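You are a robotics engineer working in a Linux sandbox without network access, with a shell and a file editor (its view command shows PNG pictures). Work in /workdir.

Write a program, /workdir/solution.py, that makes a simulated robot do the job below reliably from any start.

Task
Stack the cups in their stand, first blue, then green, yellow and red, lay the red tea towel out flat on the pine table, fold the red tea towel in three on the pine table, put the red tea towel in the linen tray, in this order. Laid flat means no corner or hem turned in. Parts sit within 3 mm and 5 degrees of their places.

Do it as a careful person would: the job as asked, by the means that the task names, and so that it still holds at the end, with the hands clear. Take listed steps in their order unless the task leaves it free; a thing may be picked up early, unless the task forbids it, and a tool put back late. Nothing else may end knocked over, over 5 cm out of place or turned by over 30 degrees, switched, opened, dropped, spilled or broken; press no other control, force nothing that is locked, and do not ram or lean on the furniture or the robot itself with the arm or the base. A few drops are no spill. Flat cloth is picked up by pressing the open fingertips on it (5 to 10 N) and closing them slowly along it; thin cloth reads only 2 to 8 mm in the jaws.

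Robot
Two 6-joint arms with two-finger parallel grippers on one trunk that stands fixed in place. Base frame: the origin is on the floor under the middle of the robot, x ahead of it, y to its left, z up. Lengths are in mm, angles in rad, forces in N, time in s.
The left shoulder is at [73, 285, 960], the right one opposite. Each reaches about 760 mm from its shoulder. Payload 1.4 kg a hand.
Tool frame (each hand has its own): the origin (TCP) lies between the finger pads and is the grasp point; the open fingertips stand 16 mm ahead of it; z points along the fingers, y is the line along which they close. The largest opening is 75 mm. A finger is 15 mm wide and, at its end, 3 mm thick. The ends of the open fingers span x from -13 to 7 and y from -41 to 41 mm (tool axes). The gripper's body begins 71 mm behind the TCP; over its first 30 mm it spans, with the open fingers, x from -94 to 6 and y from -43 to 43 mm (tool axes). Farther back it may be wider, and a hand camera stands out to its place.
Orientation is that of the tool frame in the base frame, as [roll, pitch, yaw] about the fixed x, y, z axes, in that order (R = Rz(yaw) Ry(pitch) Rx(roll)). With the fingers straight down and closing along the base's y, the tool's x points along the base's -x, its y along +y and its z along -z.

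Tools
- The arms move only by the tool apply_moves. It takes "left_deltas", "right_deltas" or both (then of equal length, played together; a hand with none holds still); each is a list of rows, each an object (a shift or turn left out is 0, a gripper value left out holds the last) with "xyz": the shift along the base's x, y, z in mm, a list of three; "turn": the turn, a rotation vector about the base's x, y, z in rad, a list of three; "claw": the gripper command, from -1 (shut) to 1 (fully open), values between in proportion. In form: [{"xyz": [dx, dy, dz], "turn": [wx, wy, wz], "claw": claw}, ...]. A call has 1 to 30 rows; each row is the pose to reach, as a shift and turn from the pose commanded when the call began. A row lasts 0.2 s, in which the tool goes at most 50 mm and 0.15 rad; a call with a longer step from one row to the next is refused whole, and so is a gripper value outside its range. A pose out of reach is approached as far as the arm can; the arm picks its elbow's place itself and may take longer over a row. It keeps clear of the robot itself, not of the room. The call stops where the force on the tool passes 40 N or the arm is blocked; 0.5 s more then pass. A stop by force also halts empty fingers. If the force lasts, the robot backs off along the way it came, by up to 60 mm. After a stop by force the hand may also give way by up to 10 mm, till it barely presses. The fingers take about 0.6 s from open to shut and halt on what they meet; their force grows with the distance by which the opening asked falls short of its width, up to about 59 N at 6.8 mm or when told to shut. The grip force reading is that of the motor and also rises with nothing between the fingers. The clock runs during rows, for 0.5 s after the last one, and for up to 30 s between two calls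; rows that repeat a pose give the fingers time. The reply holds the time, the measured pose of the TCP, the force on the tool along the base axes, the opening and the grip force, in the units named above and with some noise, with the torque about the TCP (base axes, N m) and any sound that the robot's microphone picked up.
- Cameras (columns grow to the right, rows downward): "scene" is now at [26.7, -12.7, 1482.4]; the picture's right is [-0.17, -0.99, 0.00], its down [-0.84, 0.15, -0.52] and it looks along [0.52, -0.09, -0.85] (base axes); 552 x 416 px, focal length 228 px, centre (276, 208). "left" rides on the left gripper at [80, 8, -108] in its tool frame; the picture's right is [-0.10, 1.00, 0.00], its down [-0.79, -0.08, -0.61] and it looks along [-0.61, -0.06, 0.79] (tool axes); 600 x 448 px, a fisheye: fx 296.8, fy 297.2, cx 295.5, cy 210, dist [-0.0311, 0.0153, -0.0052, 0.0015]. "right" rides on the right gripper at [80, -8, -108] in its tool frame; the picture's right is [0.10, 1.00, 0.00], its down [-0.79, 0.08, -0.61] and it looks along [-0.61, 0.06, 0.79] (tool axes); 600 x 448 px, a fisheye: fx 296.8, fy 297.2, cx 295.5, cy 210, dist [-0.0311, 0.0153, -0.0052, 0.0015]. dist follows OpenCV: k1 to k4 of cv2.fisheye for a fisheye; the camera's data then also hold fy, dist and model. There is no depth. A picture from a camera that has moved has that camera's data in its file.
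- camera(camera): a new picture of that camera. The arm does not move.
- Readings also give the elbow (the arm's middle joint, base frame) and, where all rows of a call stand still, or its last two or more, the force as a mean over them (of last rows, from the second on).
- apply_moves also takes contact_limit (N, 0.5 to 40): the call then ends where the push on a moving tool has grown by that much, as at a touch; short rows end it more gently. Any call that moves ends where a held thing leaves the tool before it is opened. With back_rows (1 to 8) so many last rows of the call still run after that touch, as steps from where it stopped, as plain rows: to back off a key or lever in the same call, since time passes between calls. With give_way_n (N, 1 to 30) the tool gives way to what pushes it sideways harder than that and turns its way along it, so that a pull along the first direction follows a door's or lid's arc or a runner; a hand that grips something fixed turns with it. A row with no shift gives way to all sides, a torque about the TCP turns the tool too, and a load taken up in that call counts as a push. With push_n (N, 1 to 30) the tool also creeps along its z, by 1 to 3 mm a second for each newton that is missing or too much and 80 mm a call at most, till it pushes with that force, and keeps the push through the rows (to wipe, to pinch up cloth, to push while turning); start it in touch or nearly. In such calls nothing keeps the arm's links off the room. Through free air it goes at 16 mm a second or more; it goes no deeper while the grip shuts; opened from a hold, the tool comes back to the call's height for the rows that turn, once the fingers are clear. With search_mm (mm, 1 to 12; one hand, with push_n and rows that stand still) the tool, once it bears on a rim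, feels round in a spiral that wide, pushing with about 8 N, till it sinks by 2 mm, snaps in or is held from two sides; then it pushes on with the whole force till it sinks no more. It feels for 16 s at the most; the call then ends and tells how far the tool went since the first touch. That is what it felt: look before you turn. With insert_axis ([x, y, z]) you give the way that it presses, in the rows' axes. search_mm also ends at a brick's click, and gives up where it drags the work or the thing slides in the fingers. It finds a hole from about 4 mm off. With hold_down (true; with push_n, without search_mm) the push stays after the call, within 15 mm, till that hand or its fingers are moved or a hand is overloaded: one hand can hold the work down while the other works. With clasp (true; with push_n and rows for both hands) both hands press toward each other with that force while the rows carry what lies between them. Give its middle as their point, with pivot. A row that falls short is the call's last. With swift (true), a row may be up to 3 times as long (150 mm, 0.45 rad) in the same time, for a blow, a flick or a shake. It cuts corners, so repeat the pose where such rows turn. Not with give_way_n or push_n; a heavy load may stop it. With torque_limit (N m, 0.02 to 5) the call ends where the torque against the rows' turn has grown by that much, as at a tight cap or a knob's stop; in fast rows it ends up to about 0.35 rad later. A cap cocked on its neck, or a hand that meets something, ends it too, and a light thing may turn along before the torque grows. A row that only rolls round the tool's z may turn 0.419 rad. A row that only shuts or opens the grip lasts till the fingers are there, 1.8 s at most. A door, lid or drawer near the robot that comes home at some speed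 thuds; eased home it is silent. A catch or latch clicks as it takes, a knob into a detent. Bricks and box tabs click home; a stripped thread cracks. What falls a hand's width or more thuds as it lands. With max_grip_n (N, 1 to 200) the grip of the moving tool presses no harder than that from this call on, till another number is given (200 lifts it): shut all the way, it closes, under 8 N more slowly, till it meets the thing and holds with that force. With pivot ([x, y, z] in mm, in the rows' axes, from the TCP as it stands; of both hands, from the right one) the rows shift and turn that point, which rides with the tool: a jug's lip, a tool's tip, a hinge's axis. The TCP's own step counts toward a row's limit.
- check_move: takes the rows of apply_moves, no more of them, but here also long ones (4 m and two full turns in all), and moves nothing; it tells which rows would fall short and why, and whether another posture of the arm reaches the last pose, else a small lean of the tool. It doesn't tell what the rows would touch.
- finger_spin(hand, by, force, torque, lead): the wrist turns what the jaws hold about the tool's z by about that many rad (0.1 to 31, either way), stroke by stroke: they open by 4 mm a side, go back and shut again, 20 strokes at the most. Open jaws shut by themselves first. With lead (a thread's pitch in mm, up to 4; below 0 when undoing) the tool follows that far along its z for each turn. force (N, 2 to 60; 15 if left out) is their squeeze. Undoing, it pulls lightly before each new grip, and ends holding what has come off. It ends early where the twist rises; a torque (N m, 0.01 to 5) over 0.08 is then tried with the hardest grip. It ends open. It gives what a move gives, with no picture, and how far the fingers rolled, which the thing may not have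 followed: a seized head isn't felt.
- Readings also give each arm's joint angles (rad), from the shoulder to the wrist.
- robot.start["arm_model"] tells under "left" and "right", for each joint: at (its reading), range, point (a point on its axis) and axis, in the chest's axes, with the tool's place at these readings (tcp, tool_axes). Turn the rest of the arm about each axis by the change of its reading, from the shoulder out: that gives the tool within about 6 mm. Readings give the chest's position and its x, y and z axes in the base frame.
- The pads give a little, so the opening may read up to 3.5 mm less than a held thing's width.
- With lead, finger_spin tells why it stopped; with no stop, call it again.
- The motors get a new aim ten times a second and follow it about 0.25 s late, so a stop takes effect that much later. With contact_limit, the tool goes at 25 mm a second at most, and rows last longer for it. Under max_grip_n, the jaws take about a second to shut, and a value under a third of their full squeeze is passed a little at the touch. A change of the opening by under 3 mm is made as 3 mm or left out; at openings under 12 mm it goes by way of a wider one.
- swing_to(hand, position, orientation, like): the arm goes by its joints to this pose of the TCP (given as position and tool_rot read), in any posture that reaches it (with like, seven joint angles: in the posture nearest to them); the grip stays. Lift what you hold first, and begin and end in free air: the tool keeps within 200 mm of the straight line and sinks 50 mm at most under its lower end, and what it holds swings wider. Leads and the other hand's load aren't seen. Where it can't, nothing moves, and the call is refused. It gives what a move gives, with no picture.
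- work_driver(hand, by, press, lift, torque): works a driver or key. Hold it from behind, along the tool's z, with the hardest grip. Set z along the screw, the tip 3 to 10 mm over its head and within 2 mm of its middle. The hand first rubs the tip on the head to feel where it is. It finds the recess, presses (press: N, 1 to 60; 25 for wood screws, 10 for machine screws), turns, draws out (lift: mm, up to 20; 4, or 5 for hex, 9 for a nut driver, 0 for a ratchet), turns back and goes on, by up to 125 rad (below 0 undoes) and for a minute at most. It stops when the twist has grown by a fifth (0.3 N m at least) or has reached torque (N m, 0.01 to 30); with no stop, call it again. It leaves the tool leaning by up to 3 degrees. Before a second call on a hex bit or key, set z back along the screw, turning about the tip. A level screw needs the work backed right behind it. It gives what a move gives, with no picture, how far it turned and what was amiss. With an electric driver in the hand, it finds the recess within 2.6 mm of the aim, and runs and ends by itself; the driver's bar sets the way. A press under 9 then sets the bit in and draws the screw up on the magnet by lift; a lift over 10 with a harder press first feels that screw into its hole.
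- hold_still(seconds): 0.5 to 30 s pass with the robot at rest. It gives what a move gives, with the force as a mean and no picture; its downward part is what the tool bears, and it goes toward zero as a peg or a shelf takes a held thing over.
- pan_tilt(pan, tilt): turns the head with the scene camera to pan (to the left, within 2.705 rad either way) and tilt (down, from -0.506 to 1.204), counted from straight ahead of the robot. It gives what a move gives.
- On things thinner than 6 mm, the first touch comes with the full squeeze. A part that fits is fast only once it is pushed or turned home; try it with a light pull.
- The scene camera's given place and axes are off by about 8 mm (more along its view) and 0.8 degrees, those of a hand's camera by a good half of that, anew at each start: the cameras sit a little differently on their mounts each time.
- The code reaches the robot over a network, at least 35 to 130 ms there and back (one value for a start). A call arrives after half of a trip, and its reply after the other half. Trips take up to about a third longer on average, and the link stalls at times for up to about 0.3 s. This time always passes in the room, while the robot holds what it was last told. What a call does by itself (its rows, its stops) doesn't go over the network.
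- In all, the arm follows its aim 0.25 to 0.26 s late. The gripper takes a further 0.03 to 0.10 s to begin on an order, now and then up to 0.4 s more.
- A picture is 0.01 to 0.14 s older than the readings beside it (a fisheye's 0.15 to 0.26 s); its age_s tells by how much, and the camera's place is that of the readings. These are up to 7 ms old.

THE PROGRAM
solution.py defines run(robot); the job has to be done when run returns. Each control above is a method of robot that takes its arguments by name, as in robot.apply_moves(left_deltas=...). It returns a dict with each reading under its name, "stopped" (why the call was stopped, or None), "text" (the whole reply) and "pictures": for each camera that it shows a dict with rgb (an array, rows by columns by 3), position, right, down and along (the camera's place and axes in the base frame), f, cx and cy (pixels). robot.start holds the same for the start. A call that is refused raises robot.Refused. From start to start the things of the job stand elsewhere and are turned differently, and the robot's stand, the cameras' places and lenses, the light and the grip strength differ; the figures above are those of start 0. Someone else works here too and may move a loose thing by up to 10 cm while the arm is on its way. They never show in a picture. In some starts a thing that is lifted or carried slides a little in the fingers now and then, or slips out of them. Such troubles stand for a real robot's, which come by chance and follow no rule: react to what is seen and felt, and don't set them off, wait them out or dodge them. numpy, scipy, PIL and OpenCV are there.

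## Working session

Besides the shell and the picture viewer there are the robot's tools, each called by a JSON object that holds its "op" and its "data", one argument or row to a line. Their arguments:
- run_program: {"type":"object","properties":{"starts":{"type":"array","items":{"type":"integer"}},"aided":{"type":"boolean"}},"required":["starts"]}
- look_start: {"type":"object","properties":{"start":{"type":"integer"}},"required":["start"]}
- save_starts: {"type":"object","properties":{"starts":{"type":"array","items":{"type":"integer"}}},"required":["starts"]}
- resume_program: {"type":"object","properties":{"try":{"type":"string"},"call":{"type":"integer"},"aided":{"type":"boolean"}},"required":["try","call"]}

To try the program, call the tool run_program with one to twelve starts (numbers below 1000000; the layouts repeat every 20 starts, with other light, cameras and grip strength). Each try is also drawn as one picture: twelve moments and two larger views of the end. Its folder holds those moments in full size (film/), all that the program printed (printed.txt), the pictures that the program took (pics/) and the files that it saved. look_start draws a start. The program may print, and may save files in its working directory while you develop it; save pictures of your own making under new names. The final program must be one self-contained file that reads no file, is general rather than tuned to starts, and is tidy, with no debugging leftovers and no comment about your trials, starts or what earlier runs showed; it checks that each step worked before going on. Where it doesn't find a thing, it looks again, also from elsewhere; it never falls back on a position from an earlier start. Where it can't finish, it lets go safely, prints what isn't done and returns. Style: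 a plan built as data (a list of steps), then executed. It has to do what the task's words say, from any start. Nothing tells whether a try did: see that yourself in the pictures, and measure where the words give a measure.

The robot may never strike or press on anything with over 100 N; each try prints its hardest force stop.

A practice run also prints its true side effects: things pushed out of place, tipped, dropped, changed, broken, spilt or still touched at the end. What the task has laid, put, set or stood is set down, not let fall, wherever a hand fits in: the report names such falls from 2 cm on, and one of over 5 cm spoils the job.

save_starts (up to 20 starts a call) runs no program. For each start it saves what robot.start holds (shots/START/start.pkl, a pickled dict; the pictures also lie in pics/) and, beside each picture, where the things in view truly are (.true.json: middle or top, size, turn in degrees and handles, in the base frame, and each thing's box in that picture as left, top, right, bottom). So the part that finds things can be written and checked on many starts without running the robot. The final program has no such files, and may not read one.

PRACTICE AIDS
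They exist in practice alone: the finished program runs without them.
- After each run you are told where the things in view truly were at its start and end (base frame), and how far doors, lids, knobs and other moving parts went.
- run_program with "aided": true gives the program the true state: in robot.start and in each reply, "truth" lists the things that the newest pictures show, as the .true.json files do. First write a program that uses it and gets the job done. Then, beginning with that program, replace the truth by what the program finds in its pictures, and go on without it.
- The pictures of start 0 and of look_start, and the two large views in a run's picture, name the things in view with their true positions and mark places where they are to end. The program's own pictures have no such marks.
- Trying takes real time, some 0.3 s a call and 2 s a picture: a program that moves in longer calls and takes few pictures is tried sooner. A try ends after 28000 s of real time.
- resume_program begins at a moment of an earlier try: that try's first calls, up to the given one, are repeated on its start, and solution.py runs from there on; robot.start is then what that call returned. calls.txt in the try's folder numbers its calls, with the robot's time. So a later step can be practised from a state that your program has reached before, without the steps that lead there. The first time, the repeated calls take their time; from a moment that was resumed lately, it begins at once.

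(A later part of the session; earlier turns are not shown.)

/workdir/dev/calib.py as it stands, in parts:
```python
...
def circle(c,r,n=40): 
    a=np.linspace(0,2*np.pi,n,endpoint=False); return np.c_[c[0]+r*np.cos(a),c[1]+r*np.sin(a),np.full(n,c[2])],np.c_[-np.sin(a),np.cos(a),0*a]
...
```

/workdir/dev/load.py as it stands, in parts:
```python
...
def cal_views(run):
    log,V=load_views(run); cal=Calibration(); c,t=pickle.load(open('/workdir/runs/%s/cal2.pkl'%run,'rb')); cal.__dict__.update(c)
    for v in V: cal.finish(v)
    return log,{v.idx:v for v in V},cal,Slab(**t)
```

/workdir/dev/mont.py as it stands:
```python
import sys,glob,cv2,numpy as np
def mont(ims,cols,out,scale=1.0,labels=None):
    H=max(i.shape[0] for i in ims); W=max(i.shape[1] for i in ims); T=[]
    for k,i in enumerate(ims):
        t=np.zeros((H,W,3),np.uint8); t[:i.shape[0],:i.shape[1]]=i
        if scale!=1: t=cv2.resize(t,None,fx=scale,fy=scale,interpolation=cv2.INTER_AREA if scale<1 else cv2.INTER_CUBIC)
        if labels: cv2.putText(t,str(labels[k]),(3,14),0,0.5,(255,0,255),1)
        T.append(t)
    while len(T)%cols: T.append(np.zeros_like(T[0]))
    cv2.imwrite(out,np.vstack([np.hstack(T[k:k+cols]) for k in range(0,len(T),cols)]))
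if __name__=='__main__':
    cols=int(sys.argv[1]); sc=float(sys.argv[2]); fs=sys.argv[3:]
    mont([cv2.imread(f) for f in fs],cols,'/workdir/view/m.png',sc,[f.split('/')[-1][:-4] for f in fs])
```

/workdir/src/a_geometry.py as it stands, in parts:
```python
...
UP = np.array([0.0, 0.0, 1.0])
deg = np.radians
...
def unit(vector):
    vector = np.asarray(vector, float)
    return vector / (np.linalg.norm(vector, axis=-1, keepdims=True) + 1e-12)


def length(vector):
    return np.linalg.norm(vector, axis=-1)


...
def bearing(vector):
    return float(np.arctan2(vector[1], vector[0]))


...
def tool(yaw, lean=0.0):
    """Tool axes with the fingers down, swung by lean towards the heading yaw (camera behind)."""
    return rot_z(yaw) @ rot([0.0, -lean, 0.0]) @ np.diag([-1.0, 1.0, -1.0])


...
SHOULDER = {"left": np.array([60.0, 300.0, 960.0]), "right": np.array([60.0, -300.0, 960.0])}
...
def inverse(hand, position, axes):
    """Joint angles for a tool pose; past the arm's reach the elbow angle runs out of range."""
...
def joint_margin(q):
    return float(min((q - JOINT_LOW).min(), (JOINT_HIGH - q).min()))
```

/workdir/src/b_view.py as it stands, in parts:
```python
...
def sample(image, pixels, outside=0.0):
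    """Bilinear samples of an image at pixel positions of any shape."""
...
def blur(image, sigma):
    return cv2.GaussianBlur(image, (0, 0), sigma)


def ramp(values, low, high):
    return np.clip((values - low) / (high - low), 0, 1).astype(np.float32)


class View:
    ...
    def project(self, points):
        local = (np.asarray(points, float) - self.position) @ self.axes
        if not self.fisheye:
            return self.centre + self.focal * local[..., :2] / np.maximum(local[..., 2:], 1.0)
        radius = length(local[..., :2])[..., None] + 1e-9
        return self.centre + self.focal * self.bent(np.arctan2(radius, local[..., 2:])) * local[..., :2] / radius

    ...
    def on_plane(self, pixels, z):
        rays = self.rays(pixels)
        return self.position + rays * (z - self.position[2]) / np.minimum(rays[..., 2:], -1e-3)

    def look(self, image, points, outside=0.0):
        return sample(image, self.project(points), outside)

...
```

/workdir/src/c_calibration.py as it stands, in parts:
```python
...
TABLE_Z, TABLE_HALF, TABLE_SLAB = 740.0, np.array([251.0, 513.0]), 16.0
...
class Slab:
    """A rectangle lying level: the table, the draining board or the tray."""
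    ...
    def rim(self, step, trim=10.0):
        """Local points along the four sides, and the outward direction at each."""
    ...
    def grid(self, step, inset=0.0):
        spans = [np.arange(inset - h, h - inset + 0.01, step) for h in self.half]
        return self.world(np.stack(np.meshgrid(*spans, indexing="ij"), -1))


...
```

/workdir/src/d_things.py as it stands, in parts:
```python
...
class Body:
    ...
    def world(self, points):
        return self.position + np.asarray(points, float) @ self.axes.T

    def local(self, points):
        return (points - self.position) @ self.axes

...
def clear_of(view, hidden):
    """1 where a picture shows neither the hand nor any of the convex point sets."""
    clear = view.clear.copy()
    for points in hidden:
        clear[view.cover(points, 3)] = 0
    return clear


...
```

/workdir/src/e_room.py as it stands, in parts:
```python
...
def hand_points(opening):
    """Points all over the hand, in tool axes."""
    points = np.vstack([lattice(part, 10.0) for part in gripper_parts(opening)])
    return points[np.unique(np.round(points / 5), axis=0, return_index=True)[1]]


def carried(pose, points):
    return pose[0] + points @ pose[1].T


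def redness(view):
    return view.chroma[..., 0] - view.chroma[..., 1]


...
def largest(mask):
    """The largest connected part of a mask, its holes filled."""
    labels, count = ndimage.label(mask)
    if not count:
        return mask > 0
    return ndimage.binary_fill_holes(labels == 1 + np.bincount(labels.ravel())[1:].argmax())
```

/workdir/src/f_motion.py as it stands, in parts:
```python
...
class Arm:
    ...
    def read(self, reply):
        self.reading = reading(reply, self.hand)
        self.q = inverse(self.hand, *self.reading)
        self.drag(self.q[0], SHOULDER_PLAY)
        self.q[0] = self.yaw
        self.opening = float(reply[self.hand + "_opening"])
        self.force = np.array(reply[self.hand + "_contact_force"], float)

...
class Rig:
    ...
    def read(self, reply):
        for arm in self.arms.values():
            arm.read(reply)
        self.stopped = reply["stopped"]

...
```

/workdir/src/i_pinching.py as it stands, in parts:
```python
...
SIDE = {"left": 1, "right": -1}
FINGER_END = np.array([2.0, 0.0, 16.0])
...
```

```bash
cd /workdir; cat > src/j_outline.py <<'EOF'


# ---------------------------------------------------------------- the towel as it lies

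TOWEL_HALF, STRIPE_INSET = np.array([225.0, 150.0]), 21.0
CLOTH_Z, PLAN_STEP, BORDER_STEP = TABLE_Z + 2, 2.0, 3.0


def disc(radius):
    size = 2 * int(round(radius / PLAN_STEP)) + 1
    return cv2.getStructuringElement(cv2.MORPH_ELLIPSE, (size, size))


def round_mean(values, sigma):
    """Values along a closed border, smoothed over so many mm."""
    return ndimage.gaussian_filter1d(values, sigma / BORDER_STEP, 0, mode="wrap")


class Outline:
    """The towel from above, as one picture shows it. Its border runs anticlockwise; hem tells for
    each border point, from 0 to 1, how plainly a stripe runs beside it as it does beside a hem."""

    def __init__(self, view, area, hidden=()):
        self.area, self.grid = area, area.grid(PLAN_STEP)
        self.seen = view.look(clear_of(view, hidden), self.grid) > 0.99
        red = blur(view.look(redness(view).astype(np.float32), self.grid), 0.7)
        solid = cv2.morphologyEx(((red > 0.22) & self.seen).astype(np.uint8), cv2.MORPH_OPEN, disc(2))
        self.mask = largest(cv2.morphologyEx(solid, cv2.MORPH_CLOSE, disc(10)))
        self.size = self.mask.sum() * PLAN_STEP ** 2 / (4 * TOWEL_HALF.prod())
        if self.size < 0.004:
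            self.mask = None
            return
        self.points = self.grid[self.mask]
        self.pale = self.stripes(view.look(view.light, self.grid))
        self.border = self.trace_border()
        self.along = unit(np.roll(round_mean(self.border, 9.0), -1, 0) - np.roll(round_mean(self.border, 9.0), 1, 0))
        self.inward = np.cross(UP, self.along)
        self.hem = self.hem_scores()

    def at(self, image, points):
        index = (self.area.local(points) + self.area.half) / PLAN_STEP
        return sample(image.astype(np.float32), index[..., ::-1])

    def stripes(self, light):
        """About 1 on the pale stripes and 0 between them."""
        inner = cv2.erode(self.mask.astype(np.uint8), disc(4)) > 0
        light = np.where(inner, light, 9).astype(np.float32)
        ridge = (light - cv2.morphologyEx(light, cv2.MORPH_OPEN, np.ones((9, 9), np.uint8))) * inner
        return np.clip(ridge / max(np.percentile(ridge[self.mask], 88), 0.05), 0, 1.2)

    def trace_border(self):
        cells = max(cv2.findContours(self.mask.astype(np.uint8), cv2.RETR_EXTERNAL, cv2.CHAIN_APPROX_NONE)[0], key=len)[:, 0]
        points = ndimage.gaussian_filter1d(self.grid[cells[:, 1], cells[:, 0]], 1.0, 0, mode="wrap")
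        if np.cross(points, np.roll(points, -1, 0))[:, 2].sum() < 0:
            points = points[::-1]
        way = np.r_[0, np.cumsum(length(np.diff(points, axis=0)))]
        return np.array([np.interp(np.arange(0, way[-1], BORDER_STEP), way, values) for values in points.T]).T

    def hem_scores(self):
        depths = np.arange(6.0, 37.0, 2.0)
        pale = round_mean(self.at(self.pale, self.border[:, None] + depths[:, None] * self.inward[:, None]), 12.0)
        on = pale[:, np.abs(depths - STRIPE_INSET + 2) < 5].max(1)
        off = np.maximum(pale[:, depths < 9].max(1), pale[:, np.abs(depths - 33) < 2].max(1))
        return ramp(on - off, 0.1, 0.45)

    def corners(self, reach=30.0, least=deg(35)):
        """Indices of the border points where it turns outward most."""
        count = int(reach / BORDER_STEP)
        before, after = self.border - np.roll(self.border, count, 0), np.roll(self.border, -count, 0) - self.border
        turn = np.arctan2(np.cross(before, after)[:, 2], (before * after).sum(1))
        return np.nonzero((turn > least) & (turn >= ndimage.maximum_filter1d(turn, 2 * count + 1, mode="wrap")))[0], turn
EOF
cat > dev/outl.py <<'EOF'
# outl.py cols step run:call ... : outlines with hem scores
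exec(open('/workdir/dev/load.py').read())
def draw(v,o,m,half=(290,330.),step=1.6):
    g=Slab(m,0,np.array(half),742).grid(step)[::-1,::-1]
    im=np.ascontiguousarray(v.look(v.rgb,g)[...,::-1]); U=lambda q:(int((m[1]+half[1]-q[1])/step),int((m[0]+half[0]-q[0])/step))
    for t in v.truth or []:
        if 'towel' in t['name']:
            for p in t['own_corners']: cv2.circle(im,U(v.on_plane(v.project(np.array(p)),742)),4,(255,255,0),1)
    if o.mask is not None:
        for p,h in zip(o.border,o.hem): cv2.circle(im,U(p),1,(255*(1-float(h)),255*float(h),0),-1)
        for k in o.corners()[0]: cv2.circle(im,U(o.border[k]),7,(255,255,255),1)
    return im,U
if __name__=='__main__':
    ims=[];lab=[];cache={}; step=float(sys.argv[2])
    for arg in sys.argv[3:]:
        run,call=arg.split(':'); call=int(call)
        if run not in cache: cache[run]=cal_views(run)
        log,V,cal,table=cache[run]; v=V[min(k for k in V if k>=call)]
        t=time.time(); o=Outline(v,Slab(table.centre+[0,70],table.yaw,np.array([290,330.]),CLOTH_Z)); t=time.time()-t
        ims.append(draw(v,o,table.centre+[0,70],step=step)[0]); lab.append('%s:%d %s %.2f'%(run[9:],v.idx,v.name,o.size))
    print(t)
    mont(ims,int(sys.argv[1]),'/workdir/view/m.png',1,lab)
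EOF
grep -h "towel scene" runs/020_start12/trace.txt runs/019_start15/trace.txt runs/019_start9/trace.txt runs/019_start12/trace.txt| cut -c1-40 | tr '\n' ';'
python3 dev/outl.py 4 1.5 020_start15:43 020_start15:55 020_start15:74 020_start15:110 020_start15:147 020_start12:80 020_start12:110 020_start12:140
```

```text
27 25s towel scene 0.22 815.0 [[489, 31,;36 68s towel scene 0.11 1186.0 [[327, -1;38 73s towel scene 0.23 896.0 [[277, 169;43 81s towel scene 0.23 826.0 [[268, 187;53 100s towel scene 0.08 1288.0 [[340, 1;55 106s towel scene 0.25 952.0 [[355, 14;69 128s towel scene 0.16 1060.0 [[327, 3;74 142s towel scene 0.43 808.0 [[264, 34;88 169s towel scene 0.1 1224.0 [[614, 10;91 178s towel scene 0.63 775.0 [[633, 97;96 190s towel scene 0.63 772.0 [[631, 95;108 221s towel scene 0.61 775.0 [[632, 1;120 252s towel scene 0.6 776.0 [[642, 10;132 282s towel scene 0.59 773.0 [[652, 1;27 25s towel scene 0.22 806.0 [[437, 51,;36 70s towel scene 0.12 1188.0 [[330, -6;38 75s towel scene 0.27 899.0 [[317, 186;53 94s towel scene 0.27 937.0 [[326, 195;56 96s towel scene 0.27 937.0 [[325, 195;71 117s towel scene 0.09 1188.0 [[339, -;73 122s towel scene 0.27 895.0 [[317, 18;92 141s towel scene 0.27 895.0 [[317, 18;95 142s towel scene 0.26 895.0 [[317, 19;112 165s towel scene 0.09 1196.0 [[340, ;114 170s towel scene 0.25 898.0 [[320, 1;27 26s towel scene 0.21 810.0 [[472, 60,;37 67s towel scene 0.26 820.0 [[373, 36,;39 72s towel scene 0.26 820.0 [[373, 36,;49 90s towel scene 0.11 1054.0 [[408, -2;56 103s towel scene 0.12 1289.0 [[338, 1;58 108s towel scene 0.11 972.0 [[356, -1;78 131s towel scene 0.11 972.0 [[356, -1;81 132s towel scene 0.11 972.0 [[356, -1;99 158s towel scene 0.12 1283.0 [[327, 1;101 164s towel scene 0.11 968.0 [[343, -;120 194s towel scene 0.12 1278.0 [[345, ;122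 200s towel scene 0.11 967.0 [[358, -;27 25s towel scene 0.22 815.0 [[489, 31,;36 66s towel scene 0.1 1196.0 [[309, -63;38 71s towel scene 0.2 916.0 [[307, 227,;52 87s towel scene 0.19 916.0 [[307, 228;55 88s towel scene 0.19 916.0 [[307, 228;70 108s towel scene 0.1 1197.0 [[310, -6;72 113s towel scene 0.21 919.0 [[310, 22;88 142s towel scene 0.1 1192.0 [[309, -6;90 147s towel scene 0.22 918.0 [[310, 22;102 169s towel scene 0.1 1192.0 [[310, -;104 174s towel scene 0.21 917.0 [[306, 2;114 197s towel scene 0.15 1034.0 [[332, ;Traceback (most recent call last):
  File "/workdir/dev/outl.py", line 18, in <module>
    log,V,cal,table=cache[run]; v=V[min(k for k in V if k>=call)]
                                    ~~~^^^^^^^^^^^^^^^^^^^^^^^^^
ValueError: min() iterable argument is empty
```

View /workdir/view/m.png

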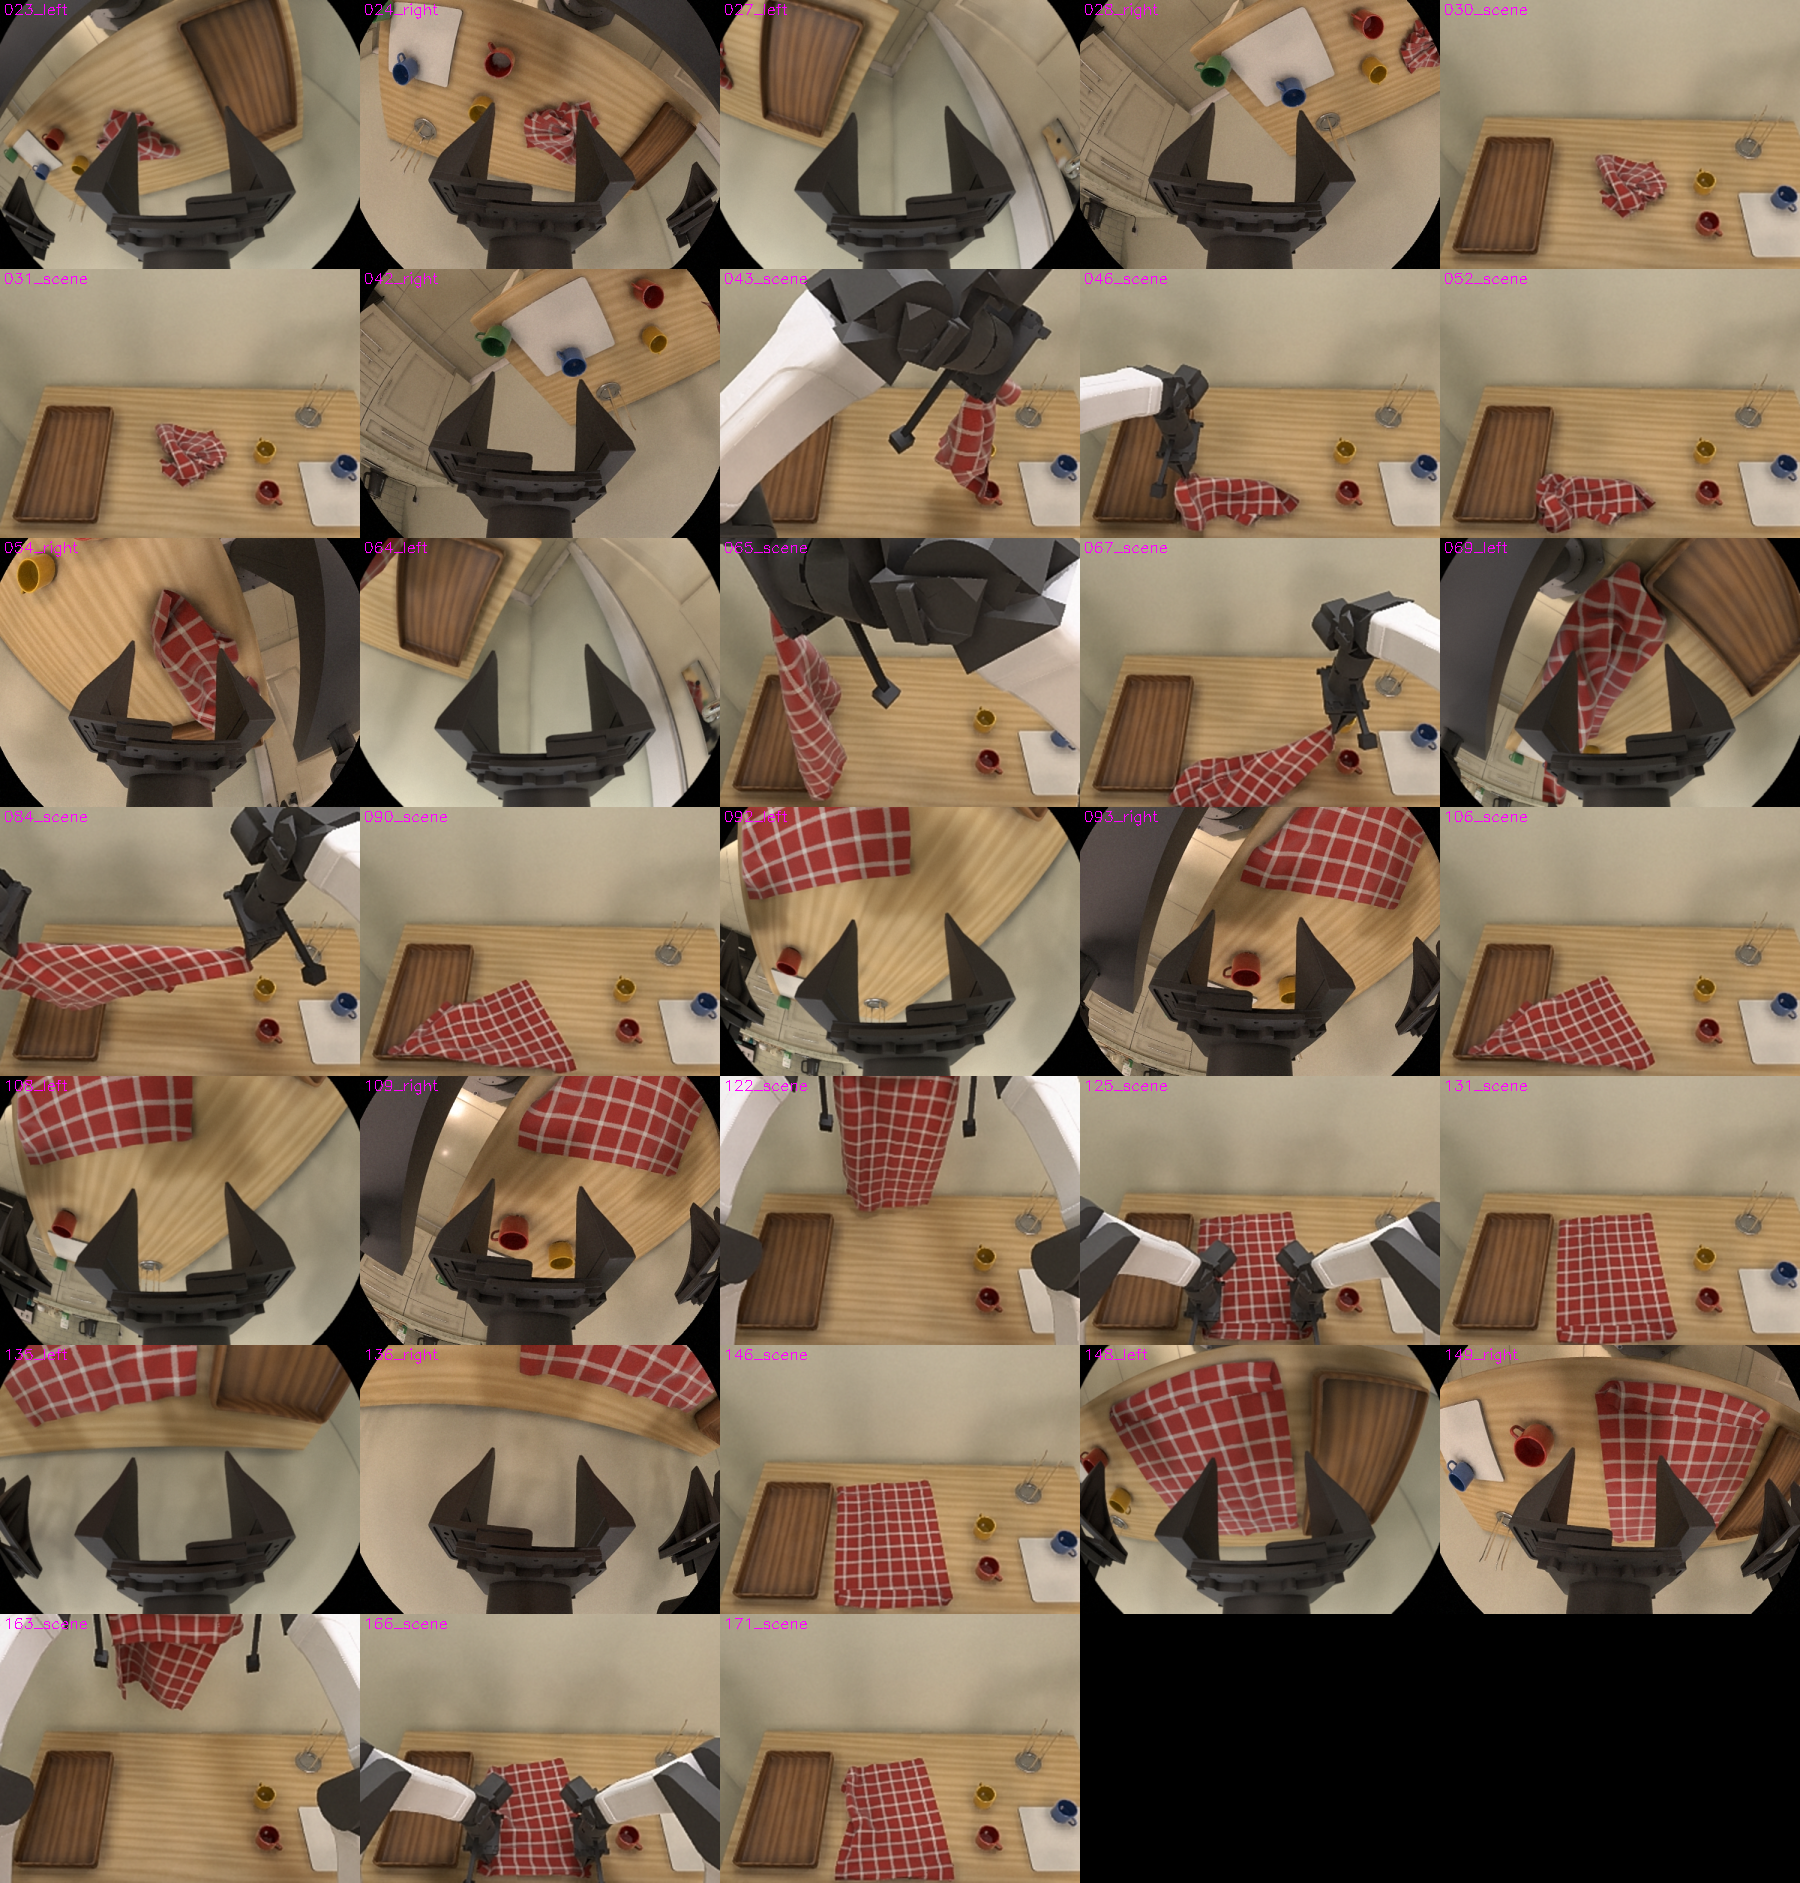

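```bash
cd /workdir; rm view/m.png; python3 dev/outl.py 4 1.6 020_start15:43 020_start15:55 020_start15:74 020_start15:110 020_start15:147 020_start12:74 020_start12:96 020_start12:132
```

```text
0.018758296966552734
```

View /workdir/view/m.png

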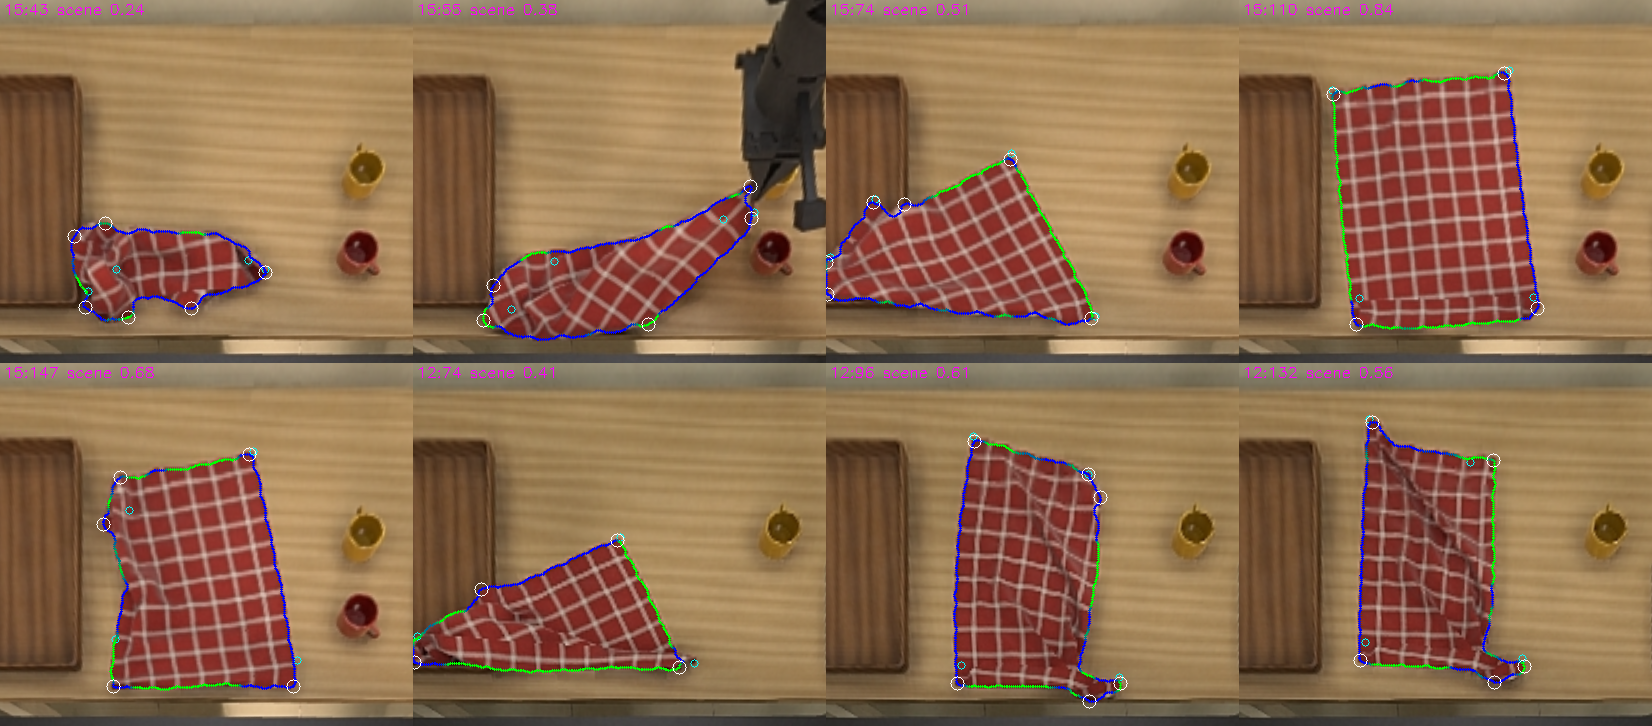

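```bash
cd /workdir; python3 - <<'EOF'
exec(open('/workdir/dev/load.py').read())
log,V,cal,table=cal_views('020_start15')
print([(k,v.name) for k,v in V.items() if k>105])
ims=[]
for k,m in ((126,(380,10)),(127,(380,10)),(114,(540,40)),(115,(540,40))):
    v=V[min(j for j in V if j>=k)] if k not in V else V[k]
    g=Slab(np.array(m,float),deg(5),np.array([170,180.]),742).grid(0.8)[::-1,::-1]
    ims.append(np.ascontiguousarray(v.look(v.rgb,g)[...,::-1]))
mont(ims,4,'/workdir/view/m.png',1)
v=V[110]; o=Outline(v,Slab(table.centre+[0,70],table.yaw,np.array([290,330.]),CLOTH_Z))
c=o.corners()[0]; d=np.arange(0,80,2.)
for a,b in zip(c,np.roll(c,-1)):
    i=np.arange(a+12,(b if b>a else b+len(o.border))-12)%len(o.border)
    print(o.border[a].round(),(o.at(o.pale,o.border[i,None]+d[:,None]*o.inward[i,None]).mean(0)*10).round().astype(int))
EOF
```

```text
[(110, 'scene'), (114, 'left'), (115, 'right'), (124, 'scene'), (126, 'left'), (127, 'right'), (139, 'scene'), (142, 'scene'), (147, 'scene')]
[ 254. -147.  742.] [ 0  0  2  2  2  2  2  2  2  2  2  2  3  6  9 11 10  8  5  3  2  2  2  2  2  2  2  2  2  2  1  2  4  7  9 10  9  7  4  2]
[630. -94. 742.] [0 0 2 2 2 2 2 2 2 3 5 7 8 8 7 5 3 2 2 2 2 2 2 2 2 2 2 2 2 3 5 7 8 8 7 5 3 2 2 2]
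[596. 180. 742.] [ 0  0  2  2  2  2  2  2  2  4  7  9 10 10  7  4  2  2  2  2  2  2  2  2  2  2  2  2  2  4  7 10 11 10  7  4  2  1  1  1]
[229. 142. 742.] [ 0  0  2  2  2  2  2  3  3  5  8  9 10  9  6  4  2  2  2  2  2  2  5  8 10  9  7  5  3  2  2  2  2  2  2  2  2  2  2  2]
```

View /workdir/view/m.png

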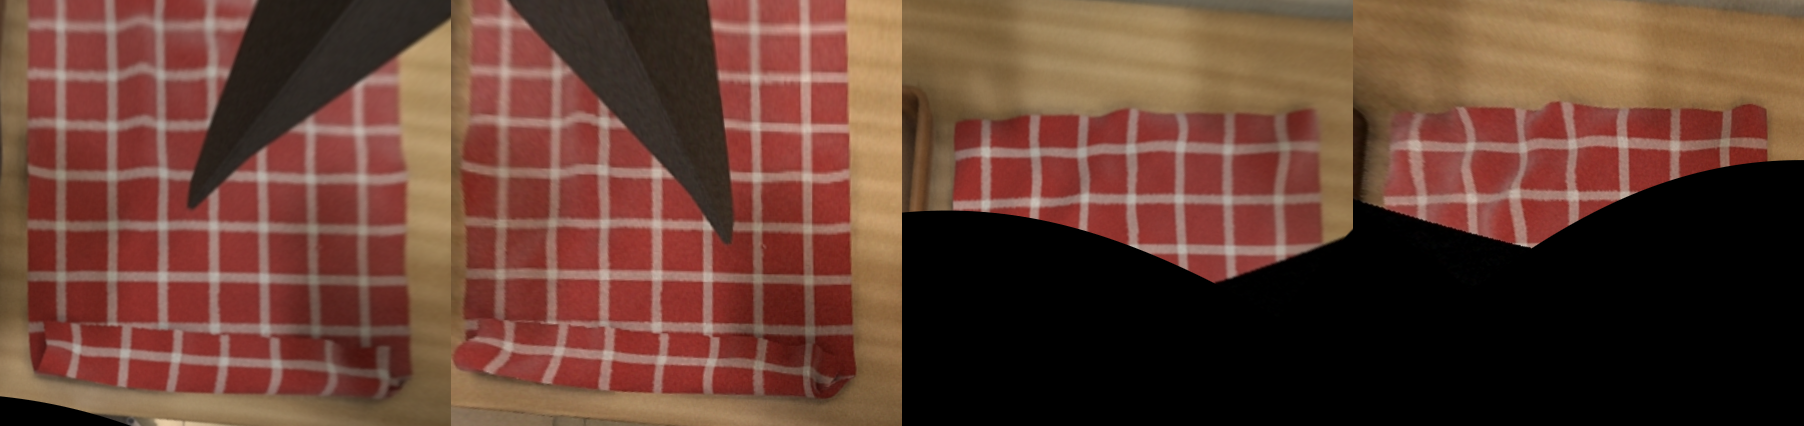

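```bash
cd /workdir; cat > dev/reach.py <<'EOF'
exec(open('/workdir/dev/load.py').read())
def layout(s):
    d=[]
    for f in glob.glob('shots/%d/pics/*.true.json'%s)+glob.glob('shots/%d/pics/*.true.json'%(s+20)):
        x=json.load(open(f)); d+=x if isinstance(x,list) else x.get('things')
    g=lambda n,k:[x for x in d if n in x['name'] and k in x]
    tr=g('tray','top')[0]['top']; tc=np.array([tr[0]+35,tr[1]-365]); st=np.array(g('stand','centre')[0]['centre']); b=g('board','centre')[0]
    return tc,st,b
if __name__=='__main__':
  pts=hand_points(50.0)
  def maxx(hand,y,rise,margin=0.06):
    for x in range(820,500,-5):
        b=bearing(np.array([x,y,0])-SHOULDER[hand])
        for lean in deg(np.arange(20,95,3)):
            R=tool(b,lean); p=np.array([x,y,746+rise])-R@FINGER_END+5*np.sin(lean)*UP
            if joint_margin(inverse(hand,p,R))>margin and carried((p,R),pts)[pts[:,2]<-30,2].min()>748: return x,round(np.degrees(lean))
  for s in range(20):
    tc,st,b=layout(s); board=Slab(np.array(b['centre'][:2]),deg(b['yaw']),np.array([95,90.]),0)
    bl=board.world(board.rim(10,0)[0])[:,1].max(); lo=max(st[1]+40,bl); hi=tc[1]+265
    yc=np.clip(0,max(st[1]+40+190,bl+160),hi-165); x0=tc[0]-247
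    hand='right' if yc>0 else 'left'; y=yc+SIDE[hand]*125
    print(s,tc,'stand',st[:2].round(),'board',round(bl),'hi',hi,'yc',round(yc),'need',x0+445,'press',maxx(hand,y,0),'rise20',maxx(hand,y,20),'rise45',maxx(hand,y,45))
EOF
python3 dev/reach.py
```

```text
0 [ 515. -120.] stand [ 656. -487.] board -383 hi 145.0 yc -20 need 713.0 press (740, 53) rise20 (760, 59) rise45 (785, 68)
1 [ 515. -120.] stand [ 584. -292.] board -384 hi 145.0 yc -20 need 713.0 press (740, 53) rise20 (760, 59) rise45 (785, 68)
2 [515. -20.] stand [ 507. -183.] board -306 hi 245.0 yc 47 need 713.0 press (730, 53) rise20 (750, 59) rise45 (775, 68)
3 [515.  30.] stand [ 585. -213.] board -248 hi 295.0 yc 17 need 713.0 press (740, 53) rise20 (760, 59) rise45 (785, 68)
4 [515. -20.] stand [ 653. -339.] board -280 hi 245.0 yc 0 need 713.0 press (745, 53) rise20 (765, 59) rise45 (790, 68)
5 [465. -70.] stand [ 583. -280.] board -219 hi 195.0 yc 0 need 663.0 press (745, 53) rise20 (765, 59) rise45 (790, 68)
6 [515. -20.] stand [ 649. -268.] board -288 hi 245.0 yc 0 need 713.0 press (745, 53) rise20 (765, 59) rise45 (790, 68)
7 [465.  30.] stand [ 619. -316.] board -230 hi 295.0 yc 0 need 663.0 press (745, 53) rise20 (765, 59) rise45 (790, 68)
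8 [ 515. -120.] stand [ 548. -327.] board -385 hi 145.0 yc -20 need 713.0 press (740, 53) rise20 (760, 59) rise45 (785, 68)
9 [465.  30.] stand [ 539. -207.] board -229 hi 295.0 yc 23 need 663.0 press (740, 53) rise20 (760, 59) rise45 (785, 68)
10 [465.  30.] stand [ 608. -219.] board -235 hi 295.0 yc 11 need 663.0 press (740, 53) rise20 (760, 59) rise45 (785, 68)
11 [515.  80.] stand [ 675. -100.] board -166 hi 345.0 yc 130 need 713.0 press (700, 53) rise20 (720, 59) rise45 (745, 68)
12 [465. -70.] stand [ 591. -405.] board -330 hi 195.0 yc 0 need 663.0 press (745, 53) rise20 (765, 59) rise45 (790, 68)
13 [565. -20.] stand [ 613. -238.] board -280 hi 245.0 yc 0 need 763.0 press (745, 53) rise20 (765, 59) rise45 (790, 68)
14 [465. -70.] stand [ 601. -275.] board -326 hi 195.0 yc 0 need 663.0 press (745, 53) rise20 (765, 59) rise45 (790, 68)
15 [465. -70.] stand [ 598. -401.] board -337 hi 195.0 yc 0 need 663.0 press (745, 53) rise20 (765, 59) rise45 (790, 68)
16 [515. -20.] stand [ 527. -200.] board -292 hi 245.0 yc 30 need 713.0 press (735, 53) rise20 (755, 59) rise45 (780, 68)
17 [ 515. -120.] stand [ 572. -366.] board -380 hi 145.0 yc -20 need 713.0 press (740, 53) rise20 (760, 59) rise45 (785, 68)
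18 [465. -70.] stand [ 599. -246.] board -335 hi 195.0 yc 0 need 663.0 press (745, 53) rise20 (765, 59) rise45 (790, 68)
19 [565.  30.] stand [ 723. -147.] board -176 hi 295.0 yc 83 need 763.0 press (720, 53) rise20 (740, 59) rise45 (765, 68)
```

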